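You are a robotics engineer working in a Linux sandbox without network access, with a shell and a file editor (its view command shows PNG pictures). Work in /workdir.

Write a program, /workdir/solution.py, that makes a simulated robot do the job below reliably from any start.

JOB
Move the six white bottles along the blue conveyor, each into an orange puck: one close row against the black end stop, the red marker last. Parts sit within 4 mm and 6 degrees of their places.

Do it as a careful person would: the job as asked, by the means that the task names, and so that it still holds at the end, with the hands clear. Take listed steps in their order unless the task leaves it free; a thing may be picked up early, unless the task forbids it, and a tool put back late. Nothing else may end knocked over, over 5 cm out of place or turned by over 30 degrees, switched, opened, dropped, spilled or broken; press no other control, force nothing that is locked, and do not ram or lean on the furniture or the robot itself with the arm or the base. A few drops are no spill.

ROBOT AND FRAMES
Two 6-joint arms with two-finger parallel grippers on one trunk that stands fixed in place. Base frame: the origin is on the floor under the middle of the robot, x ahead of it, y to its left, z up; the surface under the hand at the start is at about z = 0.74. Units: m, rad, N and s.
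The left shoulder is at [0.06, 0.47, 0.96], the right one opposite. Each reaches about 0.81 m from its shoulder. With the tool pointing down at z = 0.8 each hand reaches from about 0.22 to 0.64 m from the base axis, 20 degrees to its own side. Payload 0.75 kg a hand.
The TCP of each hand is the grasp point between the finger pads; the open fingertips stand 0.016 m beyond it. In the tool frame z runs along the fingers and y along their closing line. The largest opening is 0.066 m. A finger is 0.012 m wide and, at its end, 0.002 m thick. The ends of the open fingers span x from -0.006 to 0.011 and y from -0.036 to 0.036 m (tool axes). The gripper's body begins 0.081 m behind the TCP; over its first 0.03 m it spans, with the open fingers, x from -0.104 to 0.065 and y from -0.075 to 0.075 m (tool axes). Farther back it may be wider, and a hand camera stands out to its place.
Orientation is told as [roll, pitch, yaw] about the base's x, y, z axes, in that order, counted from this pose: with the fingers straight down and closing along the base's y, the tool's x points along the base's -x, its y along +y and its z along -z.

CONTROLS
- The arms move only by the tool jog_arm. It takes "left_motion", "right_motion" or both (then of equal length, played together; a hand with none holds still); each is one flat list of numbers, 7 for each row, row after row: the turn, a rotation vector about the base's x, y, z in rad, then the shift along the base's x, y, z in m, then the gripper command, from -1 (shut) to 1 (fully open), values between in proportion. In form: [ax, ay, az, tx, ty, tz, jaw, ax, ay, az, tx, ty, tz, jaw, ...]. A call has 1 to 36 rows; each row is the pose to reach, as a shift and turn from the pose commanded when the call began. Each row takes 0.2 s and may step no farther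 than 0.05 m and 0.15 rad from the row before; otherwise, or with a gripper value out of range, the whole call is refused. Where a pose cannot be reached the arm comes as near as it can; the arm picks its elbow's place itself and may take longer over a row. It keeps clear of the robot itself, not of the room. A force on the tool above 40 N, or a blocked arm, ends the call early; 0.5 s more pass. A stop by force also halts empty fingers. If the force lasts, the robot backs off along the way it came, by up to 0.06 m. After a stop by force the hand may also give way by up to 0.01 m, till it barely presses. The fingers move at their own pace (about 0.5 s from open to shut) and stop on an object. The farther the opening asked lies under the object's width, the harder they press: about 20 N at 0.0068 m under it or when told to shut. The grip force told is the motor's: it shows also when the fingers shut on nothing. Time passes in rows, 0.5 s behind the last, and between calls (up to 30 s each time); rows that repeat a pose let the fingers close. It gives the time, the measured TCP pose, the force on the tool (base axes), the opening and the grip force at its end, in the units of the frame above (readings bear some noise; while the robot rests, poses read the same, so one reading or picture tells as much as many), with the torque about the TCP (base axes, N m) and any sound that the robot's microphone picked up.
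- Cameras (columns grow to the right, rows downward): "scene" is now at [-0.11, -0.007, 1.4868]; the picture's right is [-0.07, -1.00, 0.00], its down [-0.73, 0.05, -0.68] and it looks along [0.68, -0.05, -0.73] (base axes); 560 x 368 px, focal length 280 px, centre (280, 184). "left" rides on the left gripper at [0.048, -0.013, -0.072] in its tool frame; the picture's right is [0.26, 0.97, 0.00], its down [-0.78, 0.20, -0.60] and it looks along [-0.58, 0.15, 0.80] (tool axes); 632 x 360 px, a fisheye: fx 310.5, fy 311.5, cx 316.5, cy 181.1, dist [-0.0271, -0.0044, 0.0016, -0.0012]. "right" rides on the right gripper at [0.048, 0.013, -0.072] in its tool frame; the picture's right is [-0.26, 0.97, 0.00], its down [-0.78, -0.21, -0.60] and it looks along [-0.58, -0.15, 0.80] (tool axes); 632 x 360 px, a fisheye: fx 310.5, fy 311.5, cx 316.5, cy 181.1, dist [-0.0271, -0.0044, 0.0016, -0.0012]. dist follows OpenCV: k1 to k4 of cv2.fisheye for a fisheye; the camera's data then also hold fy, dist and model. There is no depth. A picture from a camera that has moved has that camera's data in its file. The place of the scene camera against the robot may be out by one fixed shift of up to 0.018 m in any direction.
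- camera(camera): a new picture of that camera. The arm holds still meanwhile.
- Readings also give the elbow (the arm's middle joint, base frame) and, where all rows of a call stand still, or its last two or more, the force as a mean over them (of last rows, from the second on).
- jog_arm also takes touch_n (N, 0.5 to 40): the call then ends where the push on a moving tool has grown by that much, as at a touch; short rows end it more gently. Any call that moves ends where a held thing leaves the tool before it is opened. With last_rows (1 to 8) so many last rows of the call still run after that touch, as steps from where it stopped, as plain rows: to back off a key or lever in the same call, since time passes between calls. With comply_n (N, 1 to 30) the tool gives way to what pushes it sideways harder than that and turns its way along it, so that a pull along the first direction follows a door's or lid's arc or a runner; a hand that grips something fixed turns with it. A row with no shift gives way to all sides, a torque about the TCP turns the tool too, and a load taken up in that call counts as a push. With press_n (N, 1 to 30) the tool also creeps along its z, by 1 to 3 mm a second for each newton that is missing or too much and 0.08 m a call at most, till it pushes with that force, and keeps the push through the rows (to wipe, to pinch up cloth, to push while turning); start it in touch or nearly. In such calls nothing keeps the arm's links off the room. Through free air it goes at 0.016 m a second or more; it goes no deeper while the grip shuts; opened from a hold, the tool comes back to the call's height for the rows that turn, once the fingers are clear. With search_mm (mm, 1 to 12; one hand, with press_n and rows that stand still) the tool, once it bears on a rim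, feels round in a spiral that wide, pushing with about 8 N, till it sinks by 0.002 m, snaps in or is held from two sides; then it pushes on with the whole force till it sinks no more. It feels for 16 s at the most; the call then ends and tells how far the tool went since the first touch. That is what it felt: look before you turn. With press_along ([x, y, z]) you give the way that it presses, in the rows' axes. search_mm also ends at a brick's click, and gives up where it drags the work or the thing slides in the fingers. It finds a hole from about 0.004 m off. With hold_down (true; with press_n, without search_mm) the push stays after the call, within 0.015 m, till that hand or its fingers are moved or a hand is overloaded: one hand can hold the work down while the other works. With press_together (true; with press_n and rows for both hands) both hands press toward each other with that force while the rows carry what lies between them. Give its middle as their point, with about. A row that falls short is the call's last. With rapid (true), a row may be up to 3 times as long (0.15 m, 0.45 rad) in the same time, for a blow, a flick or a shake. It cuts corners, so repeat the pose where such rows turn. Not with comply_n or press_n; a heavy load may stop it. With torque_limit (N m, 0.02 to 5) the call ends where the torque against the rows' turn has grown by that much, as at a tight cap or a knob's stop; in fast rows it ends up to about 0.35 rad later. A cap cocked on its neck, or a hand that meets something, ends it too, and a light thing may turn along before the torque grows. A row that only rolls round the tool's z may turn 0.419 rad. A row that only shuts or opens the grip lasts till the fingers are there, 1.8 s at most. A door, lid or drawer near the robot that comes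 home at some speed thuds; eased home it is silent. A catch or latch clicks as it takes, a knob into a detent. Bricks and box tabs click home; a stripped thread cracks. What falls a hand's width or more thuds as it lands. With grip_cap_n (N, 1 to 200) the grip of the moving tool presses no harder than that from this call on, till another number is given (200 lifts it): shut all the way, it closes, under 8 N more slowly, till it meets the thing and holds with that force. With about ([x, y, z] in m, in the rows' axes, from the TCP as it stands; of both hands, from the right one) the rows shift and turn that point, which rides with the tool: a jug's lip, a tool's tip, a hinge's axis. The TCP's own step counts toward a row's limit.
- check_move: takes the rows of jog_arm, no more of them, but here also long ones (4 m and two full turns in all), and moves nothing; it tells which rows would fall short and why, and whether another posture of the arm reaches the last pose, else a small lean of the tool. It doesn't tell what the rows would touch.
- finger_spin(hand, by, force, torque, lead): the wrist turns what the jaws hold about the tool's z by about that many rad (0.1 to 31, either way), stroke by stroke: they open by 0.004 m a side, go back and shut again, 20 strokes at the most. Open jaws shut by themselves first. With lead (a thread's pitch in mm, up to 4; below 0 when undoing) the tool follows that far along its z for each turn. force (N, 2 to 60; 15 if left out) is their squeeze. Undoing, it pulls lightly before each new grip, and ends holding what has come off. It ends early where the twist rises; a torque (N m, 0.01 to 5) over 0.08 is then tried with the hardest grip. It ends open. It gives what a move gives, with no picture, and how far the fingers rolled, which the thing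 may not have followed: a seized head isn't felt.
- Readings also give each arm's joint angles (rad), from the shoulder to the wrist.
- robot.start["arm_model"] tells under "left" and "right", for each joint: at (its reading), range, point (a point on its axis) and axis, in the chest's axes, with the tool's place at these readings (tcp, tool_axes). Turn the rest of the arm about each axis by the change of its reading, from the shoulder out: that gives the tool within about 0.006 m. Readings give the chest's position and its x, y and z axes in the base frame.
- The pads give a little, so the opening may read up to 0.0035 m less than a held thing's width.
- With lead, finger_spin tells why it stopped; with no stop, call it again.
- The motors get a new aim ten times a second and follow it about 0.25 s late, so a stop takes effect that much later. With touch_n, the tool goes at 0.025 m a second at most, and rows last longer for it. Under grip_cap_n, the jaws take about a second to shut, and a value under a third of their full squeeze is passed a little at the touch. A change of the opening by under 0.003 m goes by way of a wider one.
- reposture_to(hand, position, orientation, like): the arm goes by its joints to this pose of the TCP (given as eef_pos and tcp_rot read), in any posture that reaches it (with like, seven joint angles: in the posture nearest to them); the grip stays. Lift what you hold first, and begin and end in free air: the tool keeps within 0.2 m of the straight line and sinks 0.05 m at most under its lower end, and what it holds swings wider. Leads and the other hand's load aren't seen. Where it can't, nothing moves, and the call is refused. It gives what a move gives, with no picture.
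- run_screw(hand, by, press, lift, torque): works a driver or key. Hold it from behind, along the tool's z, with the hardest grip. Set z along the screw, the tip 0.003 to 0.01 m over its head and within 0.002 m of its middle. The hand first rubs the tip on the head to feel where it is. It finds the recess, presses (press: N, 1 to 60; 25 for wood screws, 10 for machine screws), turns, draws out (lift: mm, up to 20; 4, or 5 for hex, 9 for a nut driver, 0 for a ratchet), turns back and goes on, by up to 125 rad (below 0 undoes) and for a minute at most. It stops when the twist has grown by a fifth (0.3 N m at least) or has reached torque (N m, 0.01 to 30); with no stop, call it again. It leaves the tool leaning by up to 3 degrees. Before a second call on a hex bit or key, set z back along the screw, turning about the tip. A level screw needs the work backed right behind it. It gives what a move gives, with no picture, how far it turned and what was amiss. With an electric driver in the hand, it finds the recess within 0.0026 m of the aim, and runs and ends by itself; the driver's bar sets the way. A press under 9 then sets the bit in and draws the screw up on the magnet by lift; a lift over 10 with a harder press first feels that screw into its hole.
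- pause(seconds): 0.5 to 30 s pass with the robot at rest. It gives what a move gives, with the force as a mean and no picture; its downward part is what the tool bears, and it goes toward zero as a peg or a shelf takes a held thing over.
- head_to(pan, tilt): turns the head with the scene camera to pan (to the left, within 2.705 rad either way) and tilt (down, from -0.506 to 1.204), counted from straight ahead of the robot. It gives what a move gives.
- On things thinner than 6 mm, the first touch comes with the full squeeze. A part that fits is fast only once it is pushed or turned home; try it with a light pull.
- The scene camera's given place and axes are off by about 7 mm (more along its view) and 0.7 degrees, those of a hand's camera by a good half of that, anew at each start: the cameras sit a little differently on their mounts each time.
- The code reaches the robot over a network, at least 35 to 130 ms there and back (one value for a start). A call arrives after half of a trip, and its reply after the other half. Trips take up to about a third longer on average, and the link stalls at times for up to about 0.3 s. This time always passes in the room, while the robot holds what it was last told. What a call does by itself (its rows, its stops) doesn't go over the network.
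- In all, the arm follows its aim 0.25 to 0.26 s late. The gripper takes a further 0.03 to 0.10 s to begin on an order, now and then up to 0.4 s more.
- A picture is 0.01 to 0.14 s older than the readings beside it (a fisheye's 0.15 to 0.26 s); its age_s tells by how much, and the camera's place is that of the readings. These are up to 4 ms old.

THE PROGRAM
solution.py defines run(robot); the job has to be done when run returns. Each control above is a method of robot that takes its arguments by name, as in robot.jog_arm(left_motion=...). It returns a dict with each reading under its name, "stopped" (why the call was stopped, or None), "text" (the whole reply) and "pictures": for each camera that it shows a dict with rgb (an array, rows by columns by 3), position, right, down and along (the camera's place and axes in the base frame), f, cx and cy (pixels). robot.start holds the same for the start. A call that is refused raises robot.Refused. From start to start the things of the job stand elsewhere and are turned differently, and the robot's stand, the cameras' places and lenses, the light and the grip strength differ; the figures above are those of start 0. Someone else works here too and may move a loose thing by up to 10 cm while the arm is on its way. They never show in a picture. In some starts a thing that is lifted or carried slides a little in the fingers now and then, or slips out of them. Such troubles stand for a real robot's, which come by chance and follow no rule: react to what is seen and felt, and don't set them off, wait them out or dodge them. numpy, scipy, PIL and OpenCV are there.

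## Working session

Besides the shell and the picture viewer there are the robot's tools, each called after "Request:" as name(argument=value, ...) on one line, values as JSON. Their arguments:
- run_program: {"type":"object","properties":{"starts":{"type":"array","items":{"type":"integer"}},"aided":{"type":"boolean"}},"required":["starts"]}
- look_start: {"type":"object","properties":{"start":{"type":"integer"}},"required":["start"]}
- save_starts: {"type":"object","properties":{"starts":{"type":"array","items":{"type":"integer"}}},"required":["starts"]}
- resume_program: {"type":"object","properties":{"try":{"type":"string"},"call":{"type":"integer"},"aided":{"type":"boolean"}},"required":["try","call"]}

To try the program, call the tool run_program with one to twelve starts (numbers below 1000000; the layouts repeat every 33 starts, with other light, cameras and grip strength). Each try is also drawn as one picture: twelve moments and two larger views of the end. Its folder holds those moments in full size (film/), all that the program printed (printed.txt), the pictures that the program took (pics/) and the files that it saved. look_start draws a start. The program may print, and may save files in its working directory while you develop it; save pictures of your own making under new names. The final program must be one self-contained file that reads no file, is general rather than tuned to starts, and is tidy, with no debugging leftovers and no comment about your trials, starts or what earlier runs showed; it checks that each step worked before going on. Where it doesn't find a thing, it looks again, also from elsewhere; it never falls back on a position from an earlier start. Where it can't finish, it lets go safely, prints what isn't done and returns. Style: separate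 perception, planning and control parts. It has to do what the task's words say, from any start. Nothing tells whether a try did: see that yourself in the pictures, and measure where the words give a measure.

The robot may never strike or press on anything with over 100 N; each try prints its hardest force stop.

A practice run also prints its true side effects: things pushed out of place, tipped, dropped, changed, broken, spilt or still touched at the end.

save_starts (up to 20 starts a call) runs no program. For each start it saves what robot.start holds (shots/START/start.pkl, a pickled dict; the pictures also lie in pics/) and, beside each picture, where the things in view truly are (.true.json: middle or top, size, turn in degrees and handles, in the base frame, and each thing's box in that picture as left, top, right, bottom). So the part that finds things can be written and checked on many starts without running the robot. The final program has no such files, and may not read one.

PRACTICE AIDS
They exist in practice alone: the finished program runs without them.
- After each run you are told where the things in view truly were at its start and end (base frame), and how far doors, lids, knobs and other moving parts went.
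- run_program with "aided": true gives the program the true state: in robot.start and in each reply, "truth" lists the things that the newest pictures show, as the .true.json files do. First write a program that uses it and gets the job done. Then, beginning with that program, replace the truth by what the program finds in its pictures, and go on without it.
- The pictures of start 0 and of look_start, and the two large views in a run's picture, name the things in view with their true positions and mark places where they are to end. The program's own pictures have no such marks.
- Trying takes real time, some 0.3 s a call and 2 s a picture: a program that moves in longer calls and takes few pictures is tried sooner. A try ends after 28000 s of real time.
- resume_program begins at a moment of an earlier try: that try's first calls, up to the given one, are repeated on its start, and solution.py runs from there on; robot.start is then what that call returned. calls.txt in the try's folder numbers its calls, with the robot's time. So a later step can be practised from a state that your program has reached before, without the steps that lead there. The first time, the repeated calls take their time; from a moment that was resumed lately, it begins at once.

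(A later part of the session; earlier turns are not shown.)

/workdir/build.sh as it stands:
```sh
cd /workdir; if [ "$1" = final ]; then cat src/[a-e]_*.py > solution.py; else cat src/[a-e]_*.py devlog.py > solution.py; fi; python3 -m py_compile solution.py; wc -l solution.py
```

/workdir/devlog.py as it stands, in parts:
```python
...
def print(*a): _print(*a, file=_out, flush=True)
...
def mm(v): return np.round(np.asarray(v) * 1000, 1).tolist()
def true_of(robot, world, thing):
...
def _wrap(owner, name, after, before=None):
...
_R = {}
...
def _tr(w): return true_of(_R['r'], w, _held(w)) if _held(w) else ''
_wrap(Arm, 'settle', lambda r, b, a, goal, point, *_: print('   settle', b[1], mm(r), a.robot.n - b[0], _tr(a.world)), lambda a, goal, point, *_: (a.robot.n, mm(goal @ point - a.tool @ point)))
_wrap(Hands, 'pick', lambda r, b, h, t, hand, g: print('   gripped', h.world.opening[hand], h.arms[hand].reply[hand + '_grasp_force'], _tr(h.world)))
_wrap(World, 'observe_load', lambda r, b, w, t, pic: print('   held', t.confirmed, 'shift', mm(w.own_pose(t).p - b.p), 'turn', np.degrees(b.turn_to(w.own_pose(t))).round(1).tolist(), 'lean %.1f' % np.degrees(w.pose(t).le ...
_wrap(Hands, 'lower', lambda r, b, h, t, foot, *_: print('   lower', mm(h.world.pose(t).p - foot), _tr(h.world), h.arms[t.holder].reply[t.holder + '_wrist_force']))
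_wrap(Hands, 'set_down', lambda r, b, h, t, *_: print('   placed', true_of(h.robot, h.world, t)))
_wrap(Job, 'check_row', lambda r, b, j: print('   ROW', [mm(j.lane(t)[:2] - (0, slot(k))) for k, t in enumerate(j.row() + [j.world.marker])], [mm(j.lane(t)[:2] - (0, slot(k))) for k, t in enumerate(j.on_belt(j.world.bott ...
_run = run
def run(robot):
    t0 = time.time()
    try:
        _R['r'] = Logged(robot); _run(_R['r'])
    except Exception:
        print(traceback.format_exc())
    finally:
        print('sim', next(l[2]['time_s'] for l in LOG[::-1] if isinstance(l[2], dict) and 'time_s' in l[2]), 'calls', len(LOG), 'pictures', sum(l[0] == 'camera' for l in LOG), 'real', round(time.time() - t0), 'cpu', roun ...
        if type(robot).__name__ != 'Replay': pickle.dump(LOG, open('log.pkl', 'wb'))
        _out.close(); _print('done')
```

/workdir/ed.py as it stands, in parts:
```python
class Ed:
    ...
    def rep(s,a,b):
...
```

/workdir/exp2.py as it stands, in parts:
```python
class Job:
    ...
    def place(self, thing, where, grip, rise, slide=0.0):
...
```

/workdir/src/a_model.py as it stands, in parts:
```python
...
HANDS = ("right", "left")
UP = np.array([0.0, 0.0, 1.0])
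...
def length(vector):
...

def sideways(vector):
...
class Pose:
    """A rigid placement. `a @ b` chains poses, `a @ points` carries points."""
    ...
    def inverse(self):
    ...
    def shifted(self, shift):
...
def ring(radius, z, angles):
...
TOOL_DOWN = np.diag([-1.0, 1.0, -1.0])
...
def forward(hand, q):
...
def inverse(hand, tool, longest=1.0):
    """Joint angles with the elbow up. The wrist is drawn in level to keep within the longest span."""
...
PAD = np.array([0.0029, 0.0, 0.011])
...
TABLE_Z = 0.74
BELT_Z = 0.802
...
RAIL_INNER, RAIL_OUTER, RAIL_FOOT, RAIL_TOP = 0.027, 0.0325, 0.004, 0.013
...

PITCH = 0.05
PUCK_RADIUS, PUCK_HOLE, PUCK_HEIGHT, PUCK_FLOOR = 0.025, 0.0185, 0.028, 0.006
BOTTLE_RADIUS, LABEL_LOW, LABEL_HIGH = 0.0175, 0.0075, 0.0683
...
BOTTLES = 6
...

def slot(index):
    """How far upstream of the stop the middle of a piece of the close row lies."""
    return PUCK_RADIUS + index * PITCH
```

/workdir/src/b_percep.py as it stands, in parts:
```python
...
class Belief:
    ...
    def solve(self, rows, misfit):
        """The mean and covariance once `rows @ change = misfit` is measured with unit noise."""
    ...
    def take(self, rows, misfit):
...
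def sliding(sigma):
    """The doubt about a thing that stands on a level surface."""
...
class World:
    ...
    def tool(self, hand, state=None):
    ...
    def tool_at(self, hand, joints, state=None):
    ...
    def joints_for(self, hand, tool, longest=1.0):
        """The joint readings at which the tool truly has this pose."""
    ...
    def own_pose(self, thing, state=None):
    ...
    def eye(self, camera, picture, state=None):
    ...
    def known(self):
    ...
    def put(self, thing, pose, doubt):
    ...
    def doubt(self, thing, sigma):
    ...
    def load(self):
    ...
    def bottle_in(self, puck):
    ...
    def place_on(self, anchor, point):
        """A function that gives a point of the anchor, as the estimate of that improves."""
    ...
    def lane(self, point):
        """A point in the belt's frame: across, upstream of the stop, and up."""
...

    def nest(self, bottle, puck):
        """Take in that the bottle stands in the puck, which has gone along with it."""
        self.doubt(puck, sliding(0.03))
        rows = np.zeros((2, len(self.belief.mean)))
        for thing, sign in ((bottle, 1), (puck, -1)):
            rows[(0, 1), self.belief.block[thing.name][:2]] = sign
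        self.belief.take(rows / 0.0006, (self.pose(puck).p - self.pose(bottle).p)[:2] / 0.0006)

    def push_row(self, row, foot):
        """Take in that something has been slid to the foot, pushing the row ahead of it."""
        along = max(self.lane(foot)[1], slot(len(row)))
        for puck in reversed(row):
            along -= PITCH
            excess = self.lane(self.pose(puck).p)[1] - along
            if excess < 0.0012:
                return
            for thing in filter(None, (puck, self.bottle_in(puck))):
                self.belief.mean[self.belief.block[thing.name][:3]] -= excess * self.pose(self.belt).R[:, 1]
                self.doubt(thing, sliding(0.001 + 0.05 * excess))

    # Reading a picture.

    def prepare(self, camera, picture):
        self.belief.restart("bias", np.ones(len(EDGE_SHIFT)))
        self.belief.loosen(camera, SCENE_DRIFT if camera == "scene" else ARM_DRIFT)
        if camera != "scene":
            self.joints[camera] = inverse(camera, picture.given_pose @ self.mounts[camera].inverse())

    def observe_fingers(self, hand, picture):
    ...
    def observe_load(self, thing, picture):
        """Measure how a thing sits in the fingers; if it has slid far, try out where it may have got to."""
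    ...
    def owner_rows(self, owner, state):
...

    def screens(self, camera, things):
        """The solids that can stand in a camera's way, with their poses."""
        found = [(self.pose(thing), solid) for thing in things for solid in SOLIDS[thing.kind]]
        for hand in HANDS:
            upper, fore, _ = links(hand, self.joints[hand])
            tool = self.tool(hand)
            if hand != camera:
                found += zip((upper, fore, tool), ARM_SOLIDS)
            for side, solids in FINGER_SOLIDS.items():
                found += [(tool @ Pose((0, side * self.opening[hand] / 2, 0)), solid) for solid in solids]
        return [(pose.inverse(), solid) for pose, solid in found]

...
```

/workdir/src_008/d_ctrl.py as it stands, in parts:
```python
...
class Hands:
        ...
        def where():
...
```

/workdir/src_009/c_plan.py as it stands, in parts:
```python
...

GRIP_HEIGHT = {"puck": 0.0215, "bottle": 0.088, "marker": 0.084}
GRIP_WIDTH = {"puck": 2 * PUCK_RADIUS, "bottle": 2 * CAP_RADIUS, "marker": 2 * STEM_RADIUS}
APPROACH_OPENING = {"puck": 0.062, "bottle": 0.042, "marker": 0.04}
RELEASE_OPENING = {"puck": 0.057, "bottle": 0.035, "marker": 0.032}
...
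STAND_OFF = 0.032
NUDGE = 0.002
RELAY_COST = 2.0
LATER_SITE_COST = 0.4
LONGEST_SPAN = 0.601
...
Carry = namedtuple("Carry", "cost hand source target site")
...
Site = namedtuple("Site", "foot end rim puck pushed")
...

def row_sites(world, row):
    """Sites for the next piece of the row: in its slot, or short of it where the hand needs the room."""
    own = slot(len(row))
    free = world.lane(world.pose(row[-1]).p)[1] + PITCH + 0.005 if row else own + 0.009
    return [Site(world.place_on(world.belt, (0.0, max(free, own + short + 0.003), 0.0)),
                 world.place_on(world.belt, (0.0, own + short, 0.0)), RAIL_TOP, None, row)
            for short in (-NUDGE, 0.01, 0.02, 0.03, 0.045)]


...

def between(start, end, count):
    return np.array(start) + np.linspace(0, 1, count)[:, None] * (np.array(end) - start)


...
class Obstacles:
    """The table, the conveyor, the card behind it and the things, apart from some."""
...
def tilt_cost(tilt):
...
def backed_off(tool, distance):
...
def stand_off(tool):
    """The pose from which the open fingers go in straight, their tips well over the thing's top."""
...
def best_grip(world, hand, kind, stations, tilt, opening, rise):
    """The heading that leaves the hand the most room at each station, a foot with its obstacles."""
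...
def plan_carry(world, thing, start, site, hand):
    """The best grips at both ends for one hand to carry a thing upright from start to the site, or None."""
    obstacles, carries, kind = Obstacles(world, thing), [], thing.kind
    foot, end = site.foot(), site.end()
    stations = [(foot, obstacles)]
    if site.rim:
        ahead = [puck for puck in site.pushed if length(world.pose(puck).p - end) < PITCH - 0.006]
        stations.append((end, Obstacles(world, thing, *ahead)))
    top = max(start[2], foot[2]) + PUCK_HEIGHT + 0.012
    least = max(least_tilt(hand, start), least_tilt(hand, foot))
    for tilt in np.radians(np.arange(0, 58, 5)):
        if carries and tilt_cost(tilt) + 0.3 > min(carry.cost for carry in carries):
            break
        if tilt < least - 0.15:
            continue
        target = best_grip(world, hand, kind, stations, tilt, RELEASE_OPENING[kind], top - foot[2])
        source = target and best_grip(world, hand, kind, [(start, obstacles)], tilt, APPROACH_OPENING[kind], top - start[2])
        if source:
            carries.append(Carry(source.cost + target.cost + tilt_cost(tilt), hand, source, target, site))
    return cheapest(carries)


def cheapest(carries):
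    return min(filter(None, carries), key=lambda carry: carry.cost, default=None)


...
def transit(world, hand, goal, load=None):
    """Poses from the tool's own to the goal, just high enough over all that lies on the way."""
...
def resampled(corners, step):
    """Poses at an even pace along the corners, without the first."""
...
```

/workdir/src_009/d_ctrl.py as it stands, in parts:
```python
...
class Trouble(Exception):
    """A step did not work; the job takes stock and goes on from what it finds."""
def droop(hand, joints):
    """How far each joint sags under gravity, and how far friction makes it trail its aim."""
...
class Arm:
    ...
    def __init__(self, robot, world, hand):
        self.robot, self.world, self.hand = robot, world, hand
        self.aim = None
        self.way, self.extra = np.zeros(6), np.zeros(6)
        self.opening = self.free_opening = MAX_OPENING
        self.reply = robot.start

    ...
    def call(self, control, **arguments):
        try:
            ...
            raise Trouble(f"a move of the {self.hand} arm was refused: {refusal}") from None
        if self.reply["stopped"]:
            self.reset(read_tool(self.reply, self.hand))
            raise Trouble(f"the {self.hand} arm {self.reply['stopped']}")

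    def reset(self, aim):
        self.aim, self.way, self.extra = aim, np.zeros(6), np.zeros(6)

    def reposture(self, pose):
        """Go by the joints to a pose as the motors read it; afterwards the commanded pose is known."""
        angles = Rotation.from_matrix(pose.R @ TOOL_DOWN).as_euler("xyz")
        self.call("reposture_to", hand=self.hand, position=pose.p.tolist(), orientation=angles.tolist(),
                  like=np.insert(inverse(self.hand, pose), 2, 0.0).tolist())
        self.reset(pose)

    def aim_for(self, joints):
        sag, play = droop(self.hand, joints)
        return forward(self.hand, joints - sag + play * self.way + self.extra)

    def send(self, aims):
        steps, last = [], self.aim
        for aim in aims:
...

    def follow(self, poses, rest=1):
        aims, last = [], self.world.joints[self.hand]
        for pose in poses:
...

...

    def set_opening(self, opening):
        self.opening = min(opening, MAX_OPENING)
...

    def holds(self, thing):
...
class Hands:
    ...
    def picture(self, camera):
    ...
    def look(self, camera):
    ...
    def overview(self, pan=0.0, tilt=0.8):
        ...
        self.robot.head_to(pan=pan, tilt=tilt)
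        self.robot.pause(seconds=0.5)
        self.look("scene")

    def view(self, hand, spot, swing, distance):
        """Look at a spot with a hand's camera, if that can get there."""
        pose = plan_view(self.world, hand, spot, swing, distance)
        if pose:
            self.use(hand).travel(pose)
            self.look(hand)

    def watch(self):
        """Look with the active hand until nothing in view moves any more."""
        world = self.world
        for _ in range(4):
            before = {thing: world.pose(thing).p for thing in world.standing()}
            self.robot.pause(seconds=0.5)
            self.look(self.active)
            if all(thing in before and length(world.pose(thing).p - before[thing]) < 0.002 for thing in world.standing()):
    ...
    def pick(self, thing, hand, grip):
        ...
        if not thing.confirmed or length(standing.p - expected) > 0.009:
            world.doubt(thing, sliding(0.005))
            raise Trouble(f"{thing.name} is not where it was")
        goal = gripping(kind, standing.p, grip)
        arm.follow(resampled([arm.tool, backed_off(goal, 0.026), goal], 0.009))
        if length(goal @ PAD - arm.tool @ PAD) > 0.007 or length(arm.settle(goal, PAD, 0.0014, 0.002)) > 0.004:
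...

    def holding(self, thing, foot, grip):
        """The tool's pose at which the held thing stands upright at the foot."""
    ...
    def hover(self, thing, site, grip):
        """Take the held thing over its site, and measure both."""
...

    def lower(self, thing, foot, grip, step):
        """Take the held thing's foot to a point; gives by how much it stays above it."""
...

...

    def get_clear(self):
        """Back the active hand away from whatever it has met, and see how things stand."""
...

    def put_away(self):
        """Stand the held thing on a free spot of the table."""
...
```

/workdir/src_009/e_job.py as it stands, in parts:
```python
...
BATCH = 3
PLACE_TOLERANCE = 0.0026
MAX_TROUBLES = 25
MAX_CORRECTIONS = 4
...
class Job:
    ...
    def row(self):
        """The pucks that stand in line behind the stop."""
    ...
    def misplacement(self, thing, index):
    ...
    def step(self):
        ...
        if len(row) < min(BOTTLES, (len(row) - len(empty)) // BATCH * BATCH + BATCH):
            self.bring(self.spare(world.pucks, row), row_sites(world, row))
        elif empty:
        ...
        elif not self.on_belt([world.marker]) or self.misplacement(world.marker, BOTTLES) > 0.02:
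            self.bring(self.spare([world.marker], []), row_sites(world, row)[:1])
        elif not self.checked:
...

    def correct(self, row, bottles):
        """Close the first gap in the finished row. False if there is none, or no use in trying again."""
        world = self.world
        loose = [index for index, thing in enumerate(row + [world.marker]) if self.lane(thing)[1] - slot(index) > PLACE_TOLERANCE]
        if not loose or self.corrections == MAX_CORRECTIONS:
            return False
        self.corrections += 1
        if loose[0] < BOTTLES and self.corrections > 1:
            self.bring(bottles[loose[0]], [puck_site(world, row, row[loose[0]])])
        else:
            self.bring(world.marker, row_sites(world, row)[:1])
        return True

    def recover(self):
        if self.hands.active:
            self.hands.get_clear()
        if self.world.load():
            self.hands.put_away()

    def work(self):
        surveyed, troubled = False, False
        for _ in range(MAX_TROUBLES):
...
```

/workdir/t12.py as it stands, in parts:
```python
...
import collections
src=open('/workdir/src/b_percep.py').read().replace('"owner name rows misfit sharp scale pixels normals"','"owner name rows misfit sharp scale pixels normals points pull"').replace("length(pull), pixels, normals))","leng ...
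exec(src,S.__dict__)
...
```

```bash
cd /workdir && grep -n -B6 -A6 "STOPPED" runs/009_start5/out.txt | cut -c1-200; grep -h "held" runs/009_*/out.txt runs/008_*/out.txt | awk '{gsub(/[\[\],]/,""); if ($4*$4+$6*$6>9 || $9*$9>9) print}' | cut -c1-160
```

```text
34-   54 look right .C.C..C...... [562.0, -391.6]
35-   placed true [564, -266, 816] t0 err [-3.5, -0.8, -0.0]
36-54 bottle 4 [564.6, 135.3, 802.0] -> ('left', [415.0, -55.0, 740.0], -55.0, 1.19, [-44.0, -56.0, 20.0])
37-   57 look left .....C..CCC.. [562.0, -391.7]
38-   settle [0.3, 0.2, 1.1] [0.3, 0.2, 1.1] 0 
39-   gripped 0.027 32.8 true [567, 135, 850] t0 err [-2.9, -1.2, -0.0]
40:   STOPPED 60 stopped in row 8 (left hand): the held thing left the tool; the commanded pose is now the measured one
41-Trouble: the left arm stopped in row 8 (left hand): the held thing left the tool; the commanded pose is now the measured one
42-   66 look left .........CM.. [562.0, -391.7]
43-   68 look left C...CC.CC.MCC [561.9, -391.6]
44-   70 look left .CCC.CC..CC.. [562.0, -391.5]
45-70 bottle 4 [563.6, 131.8, 802.0] -> ('left', [415.0, -55.0, 740.0], -55.0, 1.19, [-44.0, -56.0, 20.0])
46-   72 look left .........CC.. [562.0, -391.5]
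   held True shift -0.1 -0.7 -3.3 turn 0.2 1.1 -0.2 lean 1.5 true 561 -464 887 t0 err -2.5 0.8 2.0
   held True shift 0.1 -0.0 5.2 turn 0.1 -0.9 -0.0 lean 0.8 true 616 -207 834 t1 err 6.5 3.1 1.0
   held True shift 0.1 0.2 -3.5 turn -0.0 0.3 0.1 lean 0.4 true 512 -43 800 t0 err 4.2 1.7 1.4
   held True shift -3.3 0.3 -0.8 turn -0.4 0.0 0.1 lean 0.9 true 613 -209 880 t1 err 3.1 -1.9 1.4
   held True shift -4.0 -0.1 -0.5 turn -0.0 -0.1 0.0 lean 0.2 true 616 -84 841 t1 err 3.9 -1.0 1.4
   held True shift 4.5 -0.6 -2.0 turn 0.3 3.8 -0.1 lean 4.4 true 616 -159 884 t1 err 2.5 -3.8 1.5
   held True shift -3.7 0.4 2.2 turn -0.3 -2.5 0.1 lean 2.5 true 617 -153 888 t3 err 3.4 -2.0 0.3
   held True shift -0.4 0.0 10.3 turn -0.0 -0.5 0.0 lean 0.6 true 565 -358 832 t1 err -3.1 0.1 -1.0
   STOPPED 60 stopped in row 8 (left hand): the held thing left the tool; the commanded pose is now the measured one
   held True shift 3.9 -0.1 -2.2 turn -0.0 3.2 0.0 lean 3.5 true 614 -169 888 t1 err -2.0 0.2 0.6
   held True shift -3.5 1.0 2.1 turn -0.6 -2.3 0.2 lean 2.1 true 616 -166 886 t3 err -1.3 2.3 0.3
   held True shift 2.8 -0.2 -3.4 turn 0.0 1.8 -0.0 lean 2.3 true 618 -115 886 t1 err -1.9 0.1 1.4
   held True shift -2.0 -0.1 -3.1 turn -0.1 0.3 0.0 lean 0.9 true 613 -269 889 t0 err 8.1 0.4 0.3
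   held True shift 1.2 -0.1 -3.0 turn 0.0 1.0 -0.0 lean 1.4 true 615 -22 890 t0 err 6.2 -0.3 0.1
   held True shift -3.3 -0.7 -0.3 turn 0.6 -0.9 0.0 lean 0.6 true 369 31 795 t0 err 0.8 3.1 0.9
```

```bash
cd /workdir && python3 tr.py 009_start5 57 72; grep -n -B3 -A8 "shift \[-0.4, 0.0, 10.3\|shift \[0.1, -0.0, 5.2" runs/00[89]_*/out.txt | cut -c1-200
```

```text
57 camera left
58 jog_a l 5 [ 12.2 -11.9 -23.6] [-0.6 -0.8 -0.1] tcp [566.8 129.1 898. ] F [-9.8, 6.8, -0.1] o 0.042 [('w', [567, 135, 850], 0), ('w', [564, 187, 850], 0)] 
59 jog_a l 3 [0. 0. 0.] [0. 0. 0.] tcp [567.3 128.5 898.2] F [-4.9, 4.1, 0.1] o 0.027 [('w', [567, 135, 850], 0), ('w', [564, 187, 850], 0)] 
60 jog_a l 20 [-151.2 -192.5  -48.4] [ -0.6   0.  -12.1] tcp [533.4  67.4 919.1] F [10.5, -8.6, 0.5] o 0.0004 [('o', [497, 41, 754], 0), ('w', [565, 133, 850], 0)] stopped in row 8 (left hand): the held thing left the tool; 
61 pause  tcp [535.9  70.9 917.9] F [9.2, -9.5, 0.9] o 0.0004 [('o', [497, 41, 754], 0), ('w', [565, 133, 850], 0)] 
62 jog_a l 3 [0. 0. 0.] [0. 0. 0.] tcp [535.8  70.9 918. ] F [8.9, -9.2, 0.9] o 0.0004 [('o', [497, 41, 754], 0), ('w', [565, 133, 850], 0)] 
63 jog_a l 3 [0. 0. 0.] [0. 0. 0.] tcp [534.3  70.9 917.8] F [-1.4, 0.7, -2.0] o 0.0414 [('o', [497, 41, 754], 0), ('w', [565, 133, 850], 0)] 
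64 jog_a l 4 [-4.5 14.1 56.3] [-1.5 -1.3  0.4] tcp [530.2  81.8 970.5] F [7.6, -6.9, -1.3] o 0.0414 [('o', [497, 41, 754], 0), ('w', [565, 133, 850], 0)] 
65 pause  tcp [530.2  81.9 970.8] F [7.3, -6.7, -0.8] o 0.0414 [('o', [497, 41, 754], 0), ('w', [565, 133, 850], 0)] 
66 camera left
67 jog_a l 11 [-66.4 -16.1 -76.8] [ 7.5 17.5 35.9] tcp [465.9  70.3 903.7] F [8.2, -8.4, 0.8] o 0.0414 [('o', [497, 41, 754], 0), ('w', [565, 133, 850], 0)] 
68 camera left
69 jog_a l 14 [44.7 77.2 80.3] [  4.9   0.4 -68. ] tcp [510.6 142.6 978.1] F [14.4, -11.5, 3.3] o 0.0414 [('w', [565, 133, 850], 0), ('w', [564, 187, 850], 0)] 
70 camera left
71 jog_a l 10 [ 51.8  -6.5 -41. ] [-19.7  -8.7  33.2] tcp [561.  137.3 950.8] F [-2.5, 0.1, 1.5] o 0.0414 [('w', [565, 133, 850], 0), ('w', [564, 187, 850], 0)] 
72 camera left
runs/009_start1/out.txt-28-   settle [-0.1, 0.5, 0.5] [-0.1, 0.5, 0.5] 0 
runs/009_start1/out.txt-29-   gripped 0.0481 33.4 true [445, -35, 754] t0 err [4.0, 0.1, -0.0]
runs/009_start1/out.txt-30-   47 look right .CCC.C....... [622.6, -340.9]
runs/009_start1/out.txt:31:   held True shift [0.1, -0.0, 5.2] turn [0.1, -0.9, -0.0] lean 0.8 true [616, -207, 834] t1 err [6.5, 3.1, 1.0]
runs/009_start1/out.txt-32-   settle [1.2, -0.0, 1.7] [0.0, -0.5, 1.3] 1 true [615, -205, 831] t0 err [6.5, 2.7, 0.7]
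runs/009_start1/out.txt-33-   lower [-0.4, 0.0, -3.5] true [615, -206, 817] t0 err [6.2, 3.2, 0.5] [2.9, 1.7, 3.1]
runs/009_start1/out.txt-34-   55 look right .CCC.C....... [622.6, -341.1]
runs/009_start1/out.txt-35-   placed true [616, -209, 816] t0 err [6.3, 3.1, -0.0]
runs/009_start1/out.txt-36-55 bottle 3 [621.3, 188.0, 802.0] -> ('left', [430.0, -25.0, 740.0], -25.0, 1.21, [-47.0, -53.0, 20.0])
runs/009_start1/out.txt-37-   58 look left .....C...CC.. [622.6, -341.1]
runs/009_start1/out.txt-38-   settle [-0.1, 0.4, 0.1] [-0.1, 0.4, 0.1] 0 
runs/009_start1/out.txt-39-   gripped 0.0266 32.8 true [617, 184, 850] t0 err [3.8, 3.3, -0.0]
--
runs/009_start5/out.txt-8-   settle [1.5, 0.5, 0.1] [0.9, -0.5, 0.3] 1 
runs/009_start5/out.txt-9-   gripped 0.0482 33.9 true [328, -245, 754] t0 err [-5.2, -1.7, 0.0]
runs/009_start5/out.txt-10-   21 look right .....C....... [561.7, -390.7]
runs/009_start5/out.txt:11:   held True shift [-0.4, 0.0, 10.3] turn [-0.0, -0.5, 0.0] lean 0.6 true [565, -358, 832] t1 err [-3.1, 0.1, -1.0]
runs/009_start5/out.txt-12-   settle [0.4, 0.5, 1.1] [0.4, 0.5, 1.1] 0 true [565, -357, 832] t0 err [-3.7, -0.2, -0.1]
runs/009_start5/out.txt-13-   lower [0.6, 0.1, -0.2] true [566, -357, 821] t0 err [-3.7, 0.4, -0.2] [1.0, 0.3, 1.8]
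runs/009_start5/out.txt-14-   28 look right .C..CCC...... [562.0, -391.3]
runs/009_start5/out.txt-15-   placed true [564, -365, 816] t0 err [-3.3, 0.3, -0.0]
runs/009_start5/out.txt-16-28 puck 6 [489.2, -185.0, 740.0] -> ('right', [561.8, -303.3, 802.0], -306.3, 0.82, [4.0, -42.0, 15.0])
runs/009_start5/out.txt-17-   30 look right ......C...... [562.0, -391.2]
runs/009_start5/out.txt-18-   settle [1.3, -0.4, 0.5] [1.3, -0.4, 0.5] 0 
runs/009_start5/out.txt-19-   gripped 0.0486 33.3 true [494, -183, 754] t0 err [-4.6, -1.4, 0.0]
```

```bash
cd /workdir && python3 - <<'E'
from ed import Ed
with Ed('src/a_model.py') as e:
    e.rep("PITCH = 0.05\n","")
    e.between("def slot(index):",None,'''def slot(index):
    """How far upstream of the stop the middle of a piece of the close row lies, with a hair's gap before each."""
    return PUCK_RADIUS + 0.0008 + index * (2 * PUCK_RADIUS + 0.00035)
''')
with Ed('src/b_percep.py') as e:
    e.between("    def nest(self","    # Reading a picture.",'''    def nest(self, bottle, puck):
        """Take in that the bottle is in the puck, which has gone along with it."""
        self.doubt(puck, sliding(0.03))
        (inner, inner_rows), (outer, outer_rows) = self.foot_rows(bottle), self.foot_rows(puck)
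        self.belief.take((inner_rows - outer_rows)[:2] / 0.0007, (outer - inner)[:2] / 0.0007)

    def push_row(self, row, foot):
        """Take in that something has been slid to the foot, pushing the row ahead of it."""
        along = max(self.lane(foot)[1], (2 * len(row) + 1) * PUCK_RADIUS)
        for puck in reversed(row):
            along -= 2 * PUCK_RADIUS
            excess = self.lane(self.pose(puck).p)[1] - along
            if excess < 0.0012:
                return
            for thing in filter(None, (puck, self.bottle_in(puck))):
                self.belief.mean[self.belief.block[thing.name][:3]] -= excess * self.pose(self.belt).R[:, 1]
                self.doubt(thing, sliding(0.001 + 0.05 * excess))

''')
    e.rep("    def screens(self, camera, things):",'''    def foot_rows(self, thing):
        pose, rows = self.owner_rows(thing, self.belief.mean)
        return pose.p, rows[:3] + np.cross(rows[3:].T, pose.p).T

    def screens(self, camera, things):''')
with Ed('src/c_plan.py') as e:
    e.rep('GRIP_HEIGHT = {"puck": 0.0215, "bottle": 0.088, "marker": 0.084}','GRIP_HEIGHT = {"puck": 0.021, "bottle": 0.0865, "marker": 0.082}')
    e.rep("NUDGE = 0.002\n","")
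    e.between("def row_sites(world, row):","def between(",'''def row_sites(world, row, shortfalls):
    """Sites for the next piece of the row: so far short of its slot, which gives the hand more room."""
    own = slot(len(row))
    free = world.lane(world.pose(row[-1]).p)[1] + 2 * PUCK_RADIUS + 0.005 if row else own + 0.009
    return [Site(world.place_on(world.belt, (0.0, max(free, own + short + 0.003), 0.0)),
                 world.place_on(world.belt, (0.0, own + short, 0.0)), RAIL_TOP, None, row) for short in shortfalls]


def puck_site(world, row, puck):
    """A bottle goes into the puck and draws it up to the row."""
    index = row.index(puck)
    return Site(world.place_on(puck, UP * PUCK_FLOOR), world.place_on(world.belt, (0.0, slot(index) - 0.0004, PUCK_FLOOR)),
                PUCK_HEIGHT - PUCK_FLOOR, puck, row[:index])


''')
    e.rep("< PITCH - 0.006]","< 2 * PUCK_RADIUS - 0.006]")
    e.rep("def cheapest(carries):",'''def plan_shift(world, thing, site):
    """The best grip to slide a thing a little way to the site's end without lifting it, or None."""
    stations, carries = [(foot, Obstacles(world, thing)) for foot in (world.pose(thing).p, site.end())], []
    for hand in HANDS:
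        for tilt in np.radians(np.arange(0, 58, 5)):
            grip = best_grip(world, hand, thing.kind, stations, tilt, APPROACH_OPENING[thing.kind], 0.01)
            carries.append(grip and Carry(grip.cost + tilt_cost(tilt), hand, grip, grip, site))
    return cheapest(carries)


def cheapest(carries):''')
with Ed('src/d_ctrl.py') as e:
    e.between("        self.aim = None\n","        self.opening = self.free",'''        self.aim, self.aim_known = None, False
        self.way, self.extra = np.zeros(6), np.zeros(6)
''')
    e.between('        if self.reply["stopped"]:',"    def aim_for(",'''        if self.reply["stopped"]:
            self.reset(self.neutral_aim(), False)
            raise Trouble(f"the {self.hand} arm {self.reply['stopped']}")

    def reset(self, aim, known):
        self.aim, self.aim_known, self.way, self.extra = aim, known, np.zeros(6), np.zeros(6)

    def neutral_aim(self):
        """The command under which the arm would rest where it is, without friction."""
        joints = self.world.joints[self.hand]
        return forward(self.hand, joints - droop(self.hand, joints)[0])

    def reposture(self, pose):
        """Go by the joints to a pose as the motors read it; afterwards the commanded pose is known."""
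        angles = Rotation.from_matrix(pose.R @ TOOL_DOWN).as_euler("xyz")
        self.call("reposture_to", hand=self.hand, position=pose.p.tolist(), orientation=angles.tolist(),
                  like=np.insert(inverse(self.hand, pose), 2, 0.0).tolist())
        self.reset(pose, True)

''')
    e.between("    def follow(self, poses, rest=1):","    def set_opening(",'''    def steer(self, course):
        """Take the joints through the readings given, leading each by its friction."""
        aims, last = [], self.world.joints[self.hand]
        for joints in course:
            moving = np.abs(joints - last) > 0.0015
            self.extra[moving & (np.sign(joints - last) != self.way)] = 0.0
            self.way[moving] = np.sign(joints - last)[moving]
            last = np.where(moving, joints, last)
            aims.append(self.aim_for(joints))
        self.send(aims + aims[-1:])

    def learn(self):
        """Allow for what the joints lack here beyond their reckoned sag and friction."""
        joints = self.world.joints[self.hand]
        sag, play = droop(self.hand, joints)
        self.extra = np.clip(inverse(self.hand, self.aim) - (joints - sag + play * self.way), -0.015, 0.015)

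    def course(self, poses):
        return [self.world.joints_for(self.hand, pose, LONGEST_SPAN) for pose in poses]

    def move(self, *corners, step=0.012):
        """A short way, straight through the poses given."""
        self.learn()
        self.steer(self.course(resampled([self.tool, *corners], step)))

    def travel(self, goal, load=None):
        """A way of any length, over whatever lies between."""
        if length(goal.p - self.tool.p) < 0.03:
            self.learn()
        else:
            self.extra = np.zeros(6)
        self.steer(self.course(transit(self.world, self.hand, goal, load)))

    def trim(self, point, goal, tolerance):
        """Swing the wrist, whose joints answer finely, till a point of the tool is over the goal. Gives what is left."""
        wrist, weights = np.eye(6)[3:5], np.array([1.0, 1.0, 0.4])
        for _ in range(2):
            joints, here = self.world.joints[self.hand], self.tool @ point
            if not tolerance < sideways(goal - here) < 0.007:
                break
            slopes = weights * [self.world.tool_at(self.hand, joints + 1e-5 * axis) @ point - here for axis in wrist] * 1e5
            change = np.linalg.solve(slopes @ slopes.T + 0.03 ** 2 * np.eye(2), slopes @ (weights * (goal - here)))
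            self.learn()
            self.steer([joints + change @ wrist])
        return goal - self.tool @ point

''')
    e.between("        arm.follow(resampled([arm.tool, backed_off(goal","            world.doubt(thing, sliding(0.005))\n            raise Trouble(f\"the fingers did not",'''        arm.move(backed_off(goal, 0.026), goal, step=0.009)
        left = arm.trim(PAD, goal @ PAD, 0.0013)
        if sideways(left) > 0.003 or abs(left[2]) > 0.0045:
''')
    e.between("    def lower(self, thing","    def get_clear(self):",'''    def guide(self, thing, grip, *feet, step):
        """Take the held thing's foot through the points given."""
        self.arms[thing.holder].move(*(self.holding(thing, foot, grip) for foot in feet), step=step)

    def centre(self, thing, foot):
        """Bring the held thing's foot exactly over a point."""
        self.arms[thing.holder].trim(self.world.own_pose(thing).p, foot, 0.0007)

    def thread(self, thing, site, grip):
        """Bring the held thing's foot in below the rim round its site."""
        for offset in [np.zeros(3)] * 2 + list(ring(0.0018, 0.0, np.radians([0, 180, 90, 270]))):
            self.hover(thing, site, grip)
            rim_spot = site.foot() + offset + UP * site.rim
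            self.guide(thing, grip, rim_spot + UP * 0.005, step=0.005)
            self.centre(thing, rim_spot + UP * 0.005)
            self.guide(thing, grip, rim_spot - UP * 0.008, step=0.003)
            if self.world.pose(thing).p[2] < rim_spot[2] - 0.004:
                return
        raise Trouble(f"{thing.name} does not go in")

    def slide_home(self, thing, site, grip):
        """Slide the held thing to the site's end, just over the floor, and measure that it is there."""
        world = self.world
        for _ in range(3):
            start, end = world.pose(thing).p, site.end() + UP * 0.0015
            self.guide(thing, grip, (*start[:2], end[2] + 0.002), end, step=0.004)
            world.push_row(site.pushed, world.pose(thing).p)
            if site.puck:
                world.nest(thing, site.puck)
            if thing.kind != "puck":
                world.observe_load(thing, self.picture(thing.holder))
            left = site.end() - world.pose(thing).p
            if sideways(left) < 0.004 and left[2] > -0.005:
                break
        self.centre(thing, site.end())

    def set_down(self, thing, site, grip):
        """Lower the held thing at the site and leave it there."""
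        if site.rim:
            self.thread(thing, site, grip)
            self.slide_home(thing, site, grip)
        else:
            self.hover(thing, site, grip)
            self.guide(thing, grip, site.foot() + UP * 0.003, step=0.005)
            self.guide(thing, grip, self.world.pose(thing).p * (1, 1, 0) + UP * (site.foot()[2] - 0.0015), step=0.005)
        self.release(thing, site)

    def release(self, thing, site):
        """Let go, draw back and see that the thing stands."""
        arm, world = self.arms[thing.holder], self.world
        here, floor = world.pose(thing).p, site.end()[2]
        if here[2] > floor + 0.008:
            raise Trouble(f"{thing.name} rests on something")
        arm.free_opening = RELEASE_OPENING[thing.kind]
        arm.set_opening(arm.free_opening)
        world.put(thing, Pose((*here[:2], floor)), sliding(0.002))
        if site.puck:
            world.nest(thing, site.puck)
        arm.move(stand_off(arm.tool))
        self.look(arm.hand)
        if not thing.confirmed:
            world.doubt(thing, sliding(0.005))
            raise Trouble(f"{thing.name} is not seen where it was set down")

''')
    e.between("        self.robot.pause(seconds=0.5)\n        arm.set_opening(arm.opening)","    def put_away(self):",'''        self.robot.pause(seconds=0.5)
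        arm.set_opening(arm.opening)
        if load and arm.holds(load):
            arm.move(arm.tool.shifted(UP * 0.035))
        else:
            if load:
                foot = world.pose(load).p
                world.put(load, Pose((*foot[:2], BELT_Z if abs(world.lane(foot)[0]) < RAIL_INNER else TABLE_Z)), sliding(0.02))
                load.missing = True
            arm.set_opening(max(arm.free_opening, world.opening[arm.hand]))
            arm.move(backed_off(arm.tool, 0.035))
        if not arm.aim_known:
            arm.reposture(arm.neutral_aim().shifted(UP * 0.01))
        if not world.load():
            self.watch()

''')
with Ed('src/e_job.py') as e:
    e.rep("PLACE_TOLERANCE = 0.0026\n","PLACE_TOLERANCE = 0.0025\nPUCK_SHORTFALLS = (0.0015, 0.01, 0.02, 0.03, 0.045)\n")
    e.rep("row), row_sites(world, row))","row), row_sites(world, row, PUCK_SHORTFALLS))")
    e.rep("[]), row_sites(world, row)[:1])","[]), row_sites(world, row, (0.0,)))")
    e.between("    def correct(self, row, bottles):","    def recover(self):",'''    def correct(self, row, bottles):
        """Shift a piece of the finished row that is off its place. False if none is, or it is no use trying again."""
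        world, pieces = self.world, [*zip(row, bottles), (world.marker, world.marker)]
        off = [index for index, piece in enumerate(pieces) if any(self.misplacement(part, index) > PLACE_TOLERANCE for part in piece)]
        if not off or self.corrections == MAX_CORRECTIONS:
            return False
        self.corrections += 1
        crowded = [index for index in off if self.lane(pieces[index][0])[1] < slot(index)]
        index = crowded[-1] if crowded else off[0]
        thing = pieces[index][1]
        site = puck_site(world, row, row[index]) if index < BOTTLES else row_sites(world, row, (0.0,))[0]
        shift = plan_shift(world, thing, site)
        if shift is None:
            raise Trouble(f"{thing.name} is out of reach")
        self.checked = False
        self.hands.pick(thing, shift.hand, shift.source)
        self.hands.slide_home(thing, site, shift.target)
        self.hands.release(thing, site)
        return True

''')
with Ed('devlog.py') as e:
    e.between("_wrap(Arm, 'settle'","_wrap(Hands, 'pick'","_wrap(Arm, 'trim', lambda r, b, a, point, goal, *_: print('   trim', b[1], mm(r), a.robot.n - b[0], _tr(a.world)), lambda a, point, goal, *_: (a.robot.n, mm(goal - a.tool @ point)))\n")
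    e.between("_wrap(Hands, 'lower'","_wrap(Job, 'check_row'","""_wrap(Hands, 'guide', lambda r, b, h, t, g, *feet, **_: print('   guide', mm(h.world.pose(t).p - feet[-1]), _tr(h.world), h.arms[t.holder].reply[t.holder + '_wrist_force']))
_wrap(Hands, 'release', lambda r, b, h, t, site: print('   placed', true_of(h.robot, h.world, t), 'off', mm(h.world.pose(t).p - site.end())))
_wrap(globals(), 'plan_shift', lambda r, b, w, t, site: print(_R['r'].n, 'SHIFT', t.name, r and (r.hand, round(float(r.cost), 2))))
""")
    e.rep("        if type(robot).__name__ != 'Replay'","        if type(robot).__name__ != 'Replay'")
E
grep -n "PITCH\|NUDGE\|follow(\|settle\|\.lower(" src/*.py; sh build.sh
```

```text
1787 solution.py
```

```bash
cd /workdir && ls runs/009_start0 runs/009_start0/film; cat runs/009_start0/printed.txt | head; ls runs/009_start0/*.json 2>/dev/null
```

```text
runs/009_start0:
calls.txt
film
film.png
log.pkl
out.txt
pics
printed.txt
snaps.pkl
solution.py

runs/009_start0/film:
00_0s.png
01_19s.png
02_41s.png
03_71s.png
04_96s.png
05_127s.png
06_164s.png
07_208s.png
08_265s.png
09_332s.png
10_414s.png
11_490s.png
done
```

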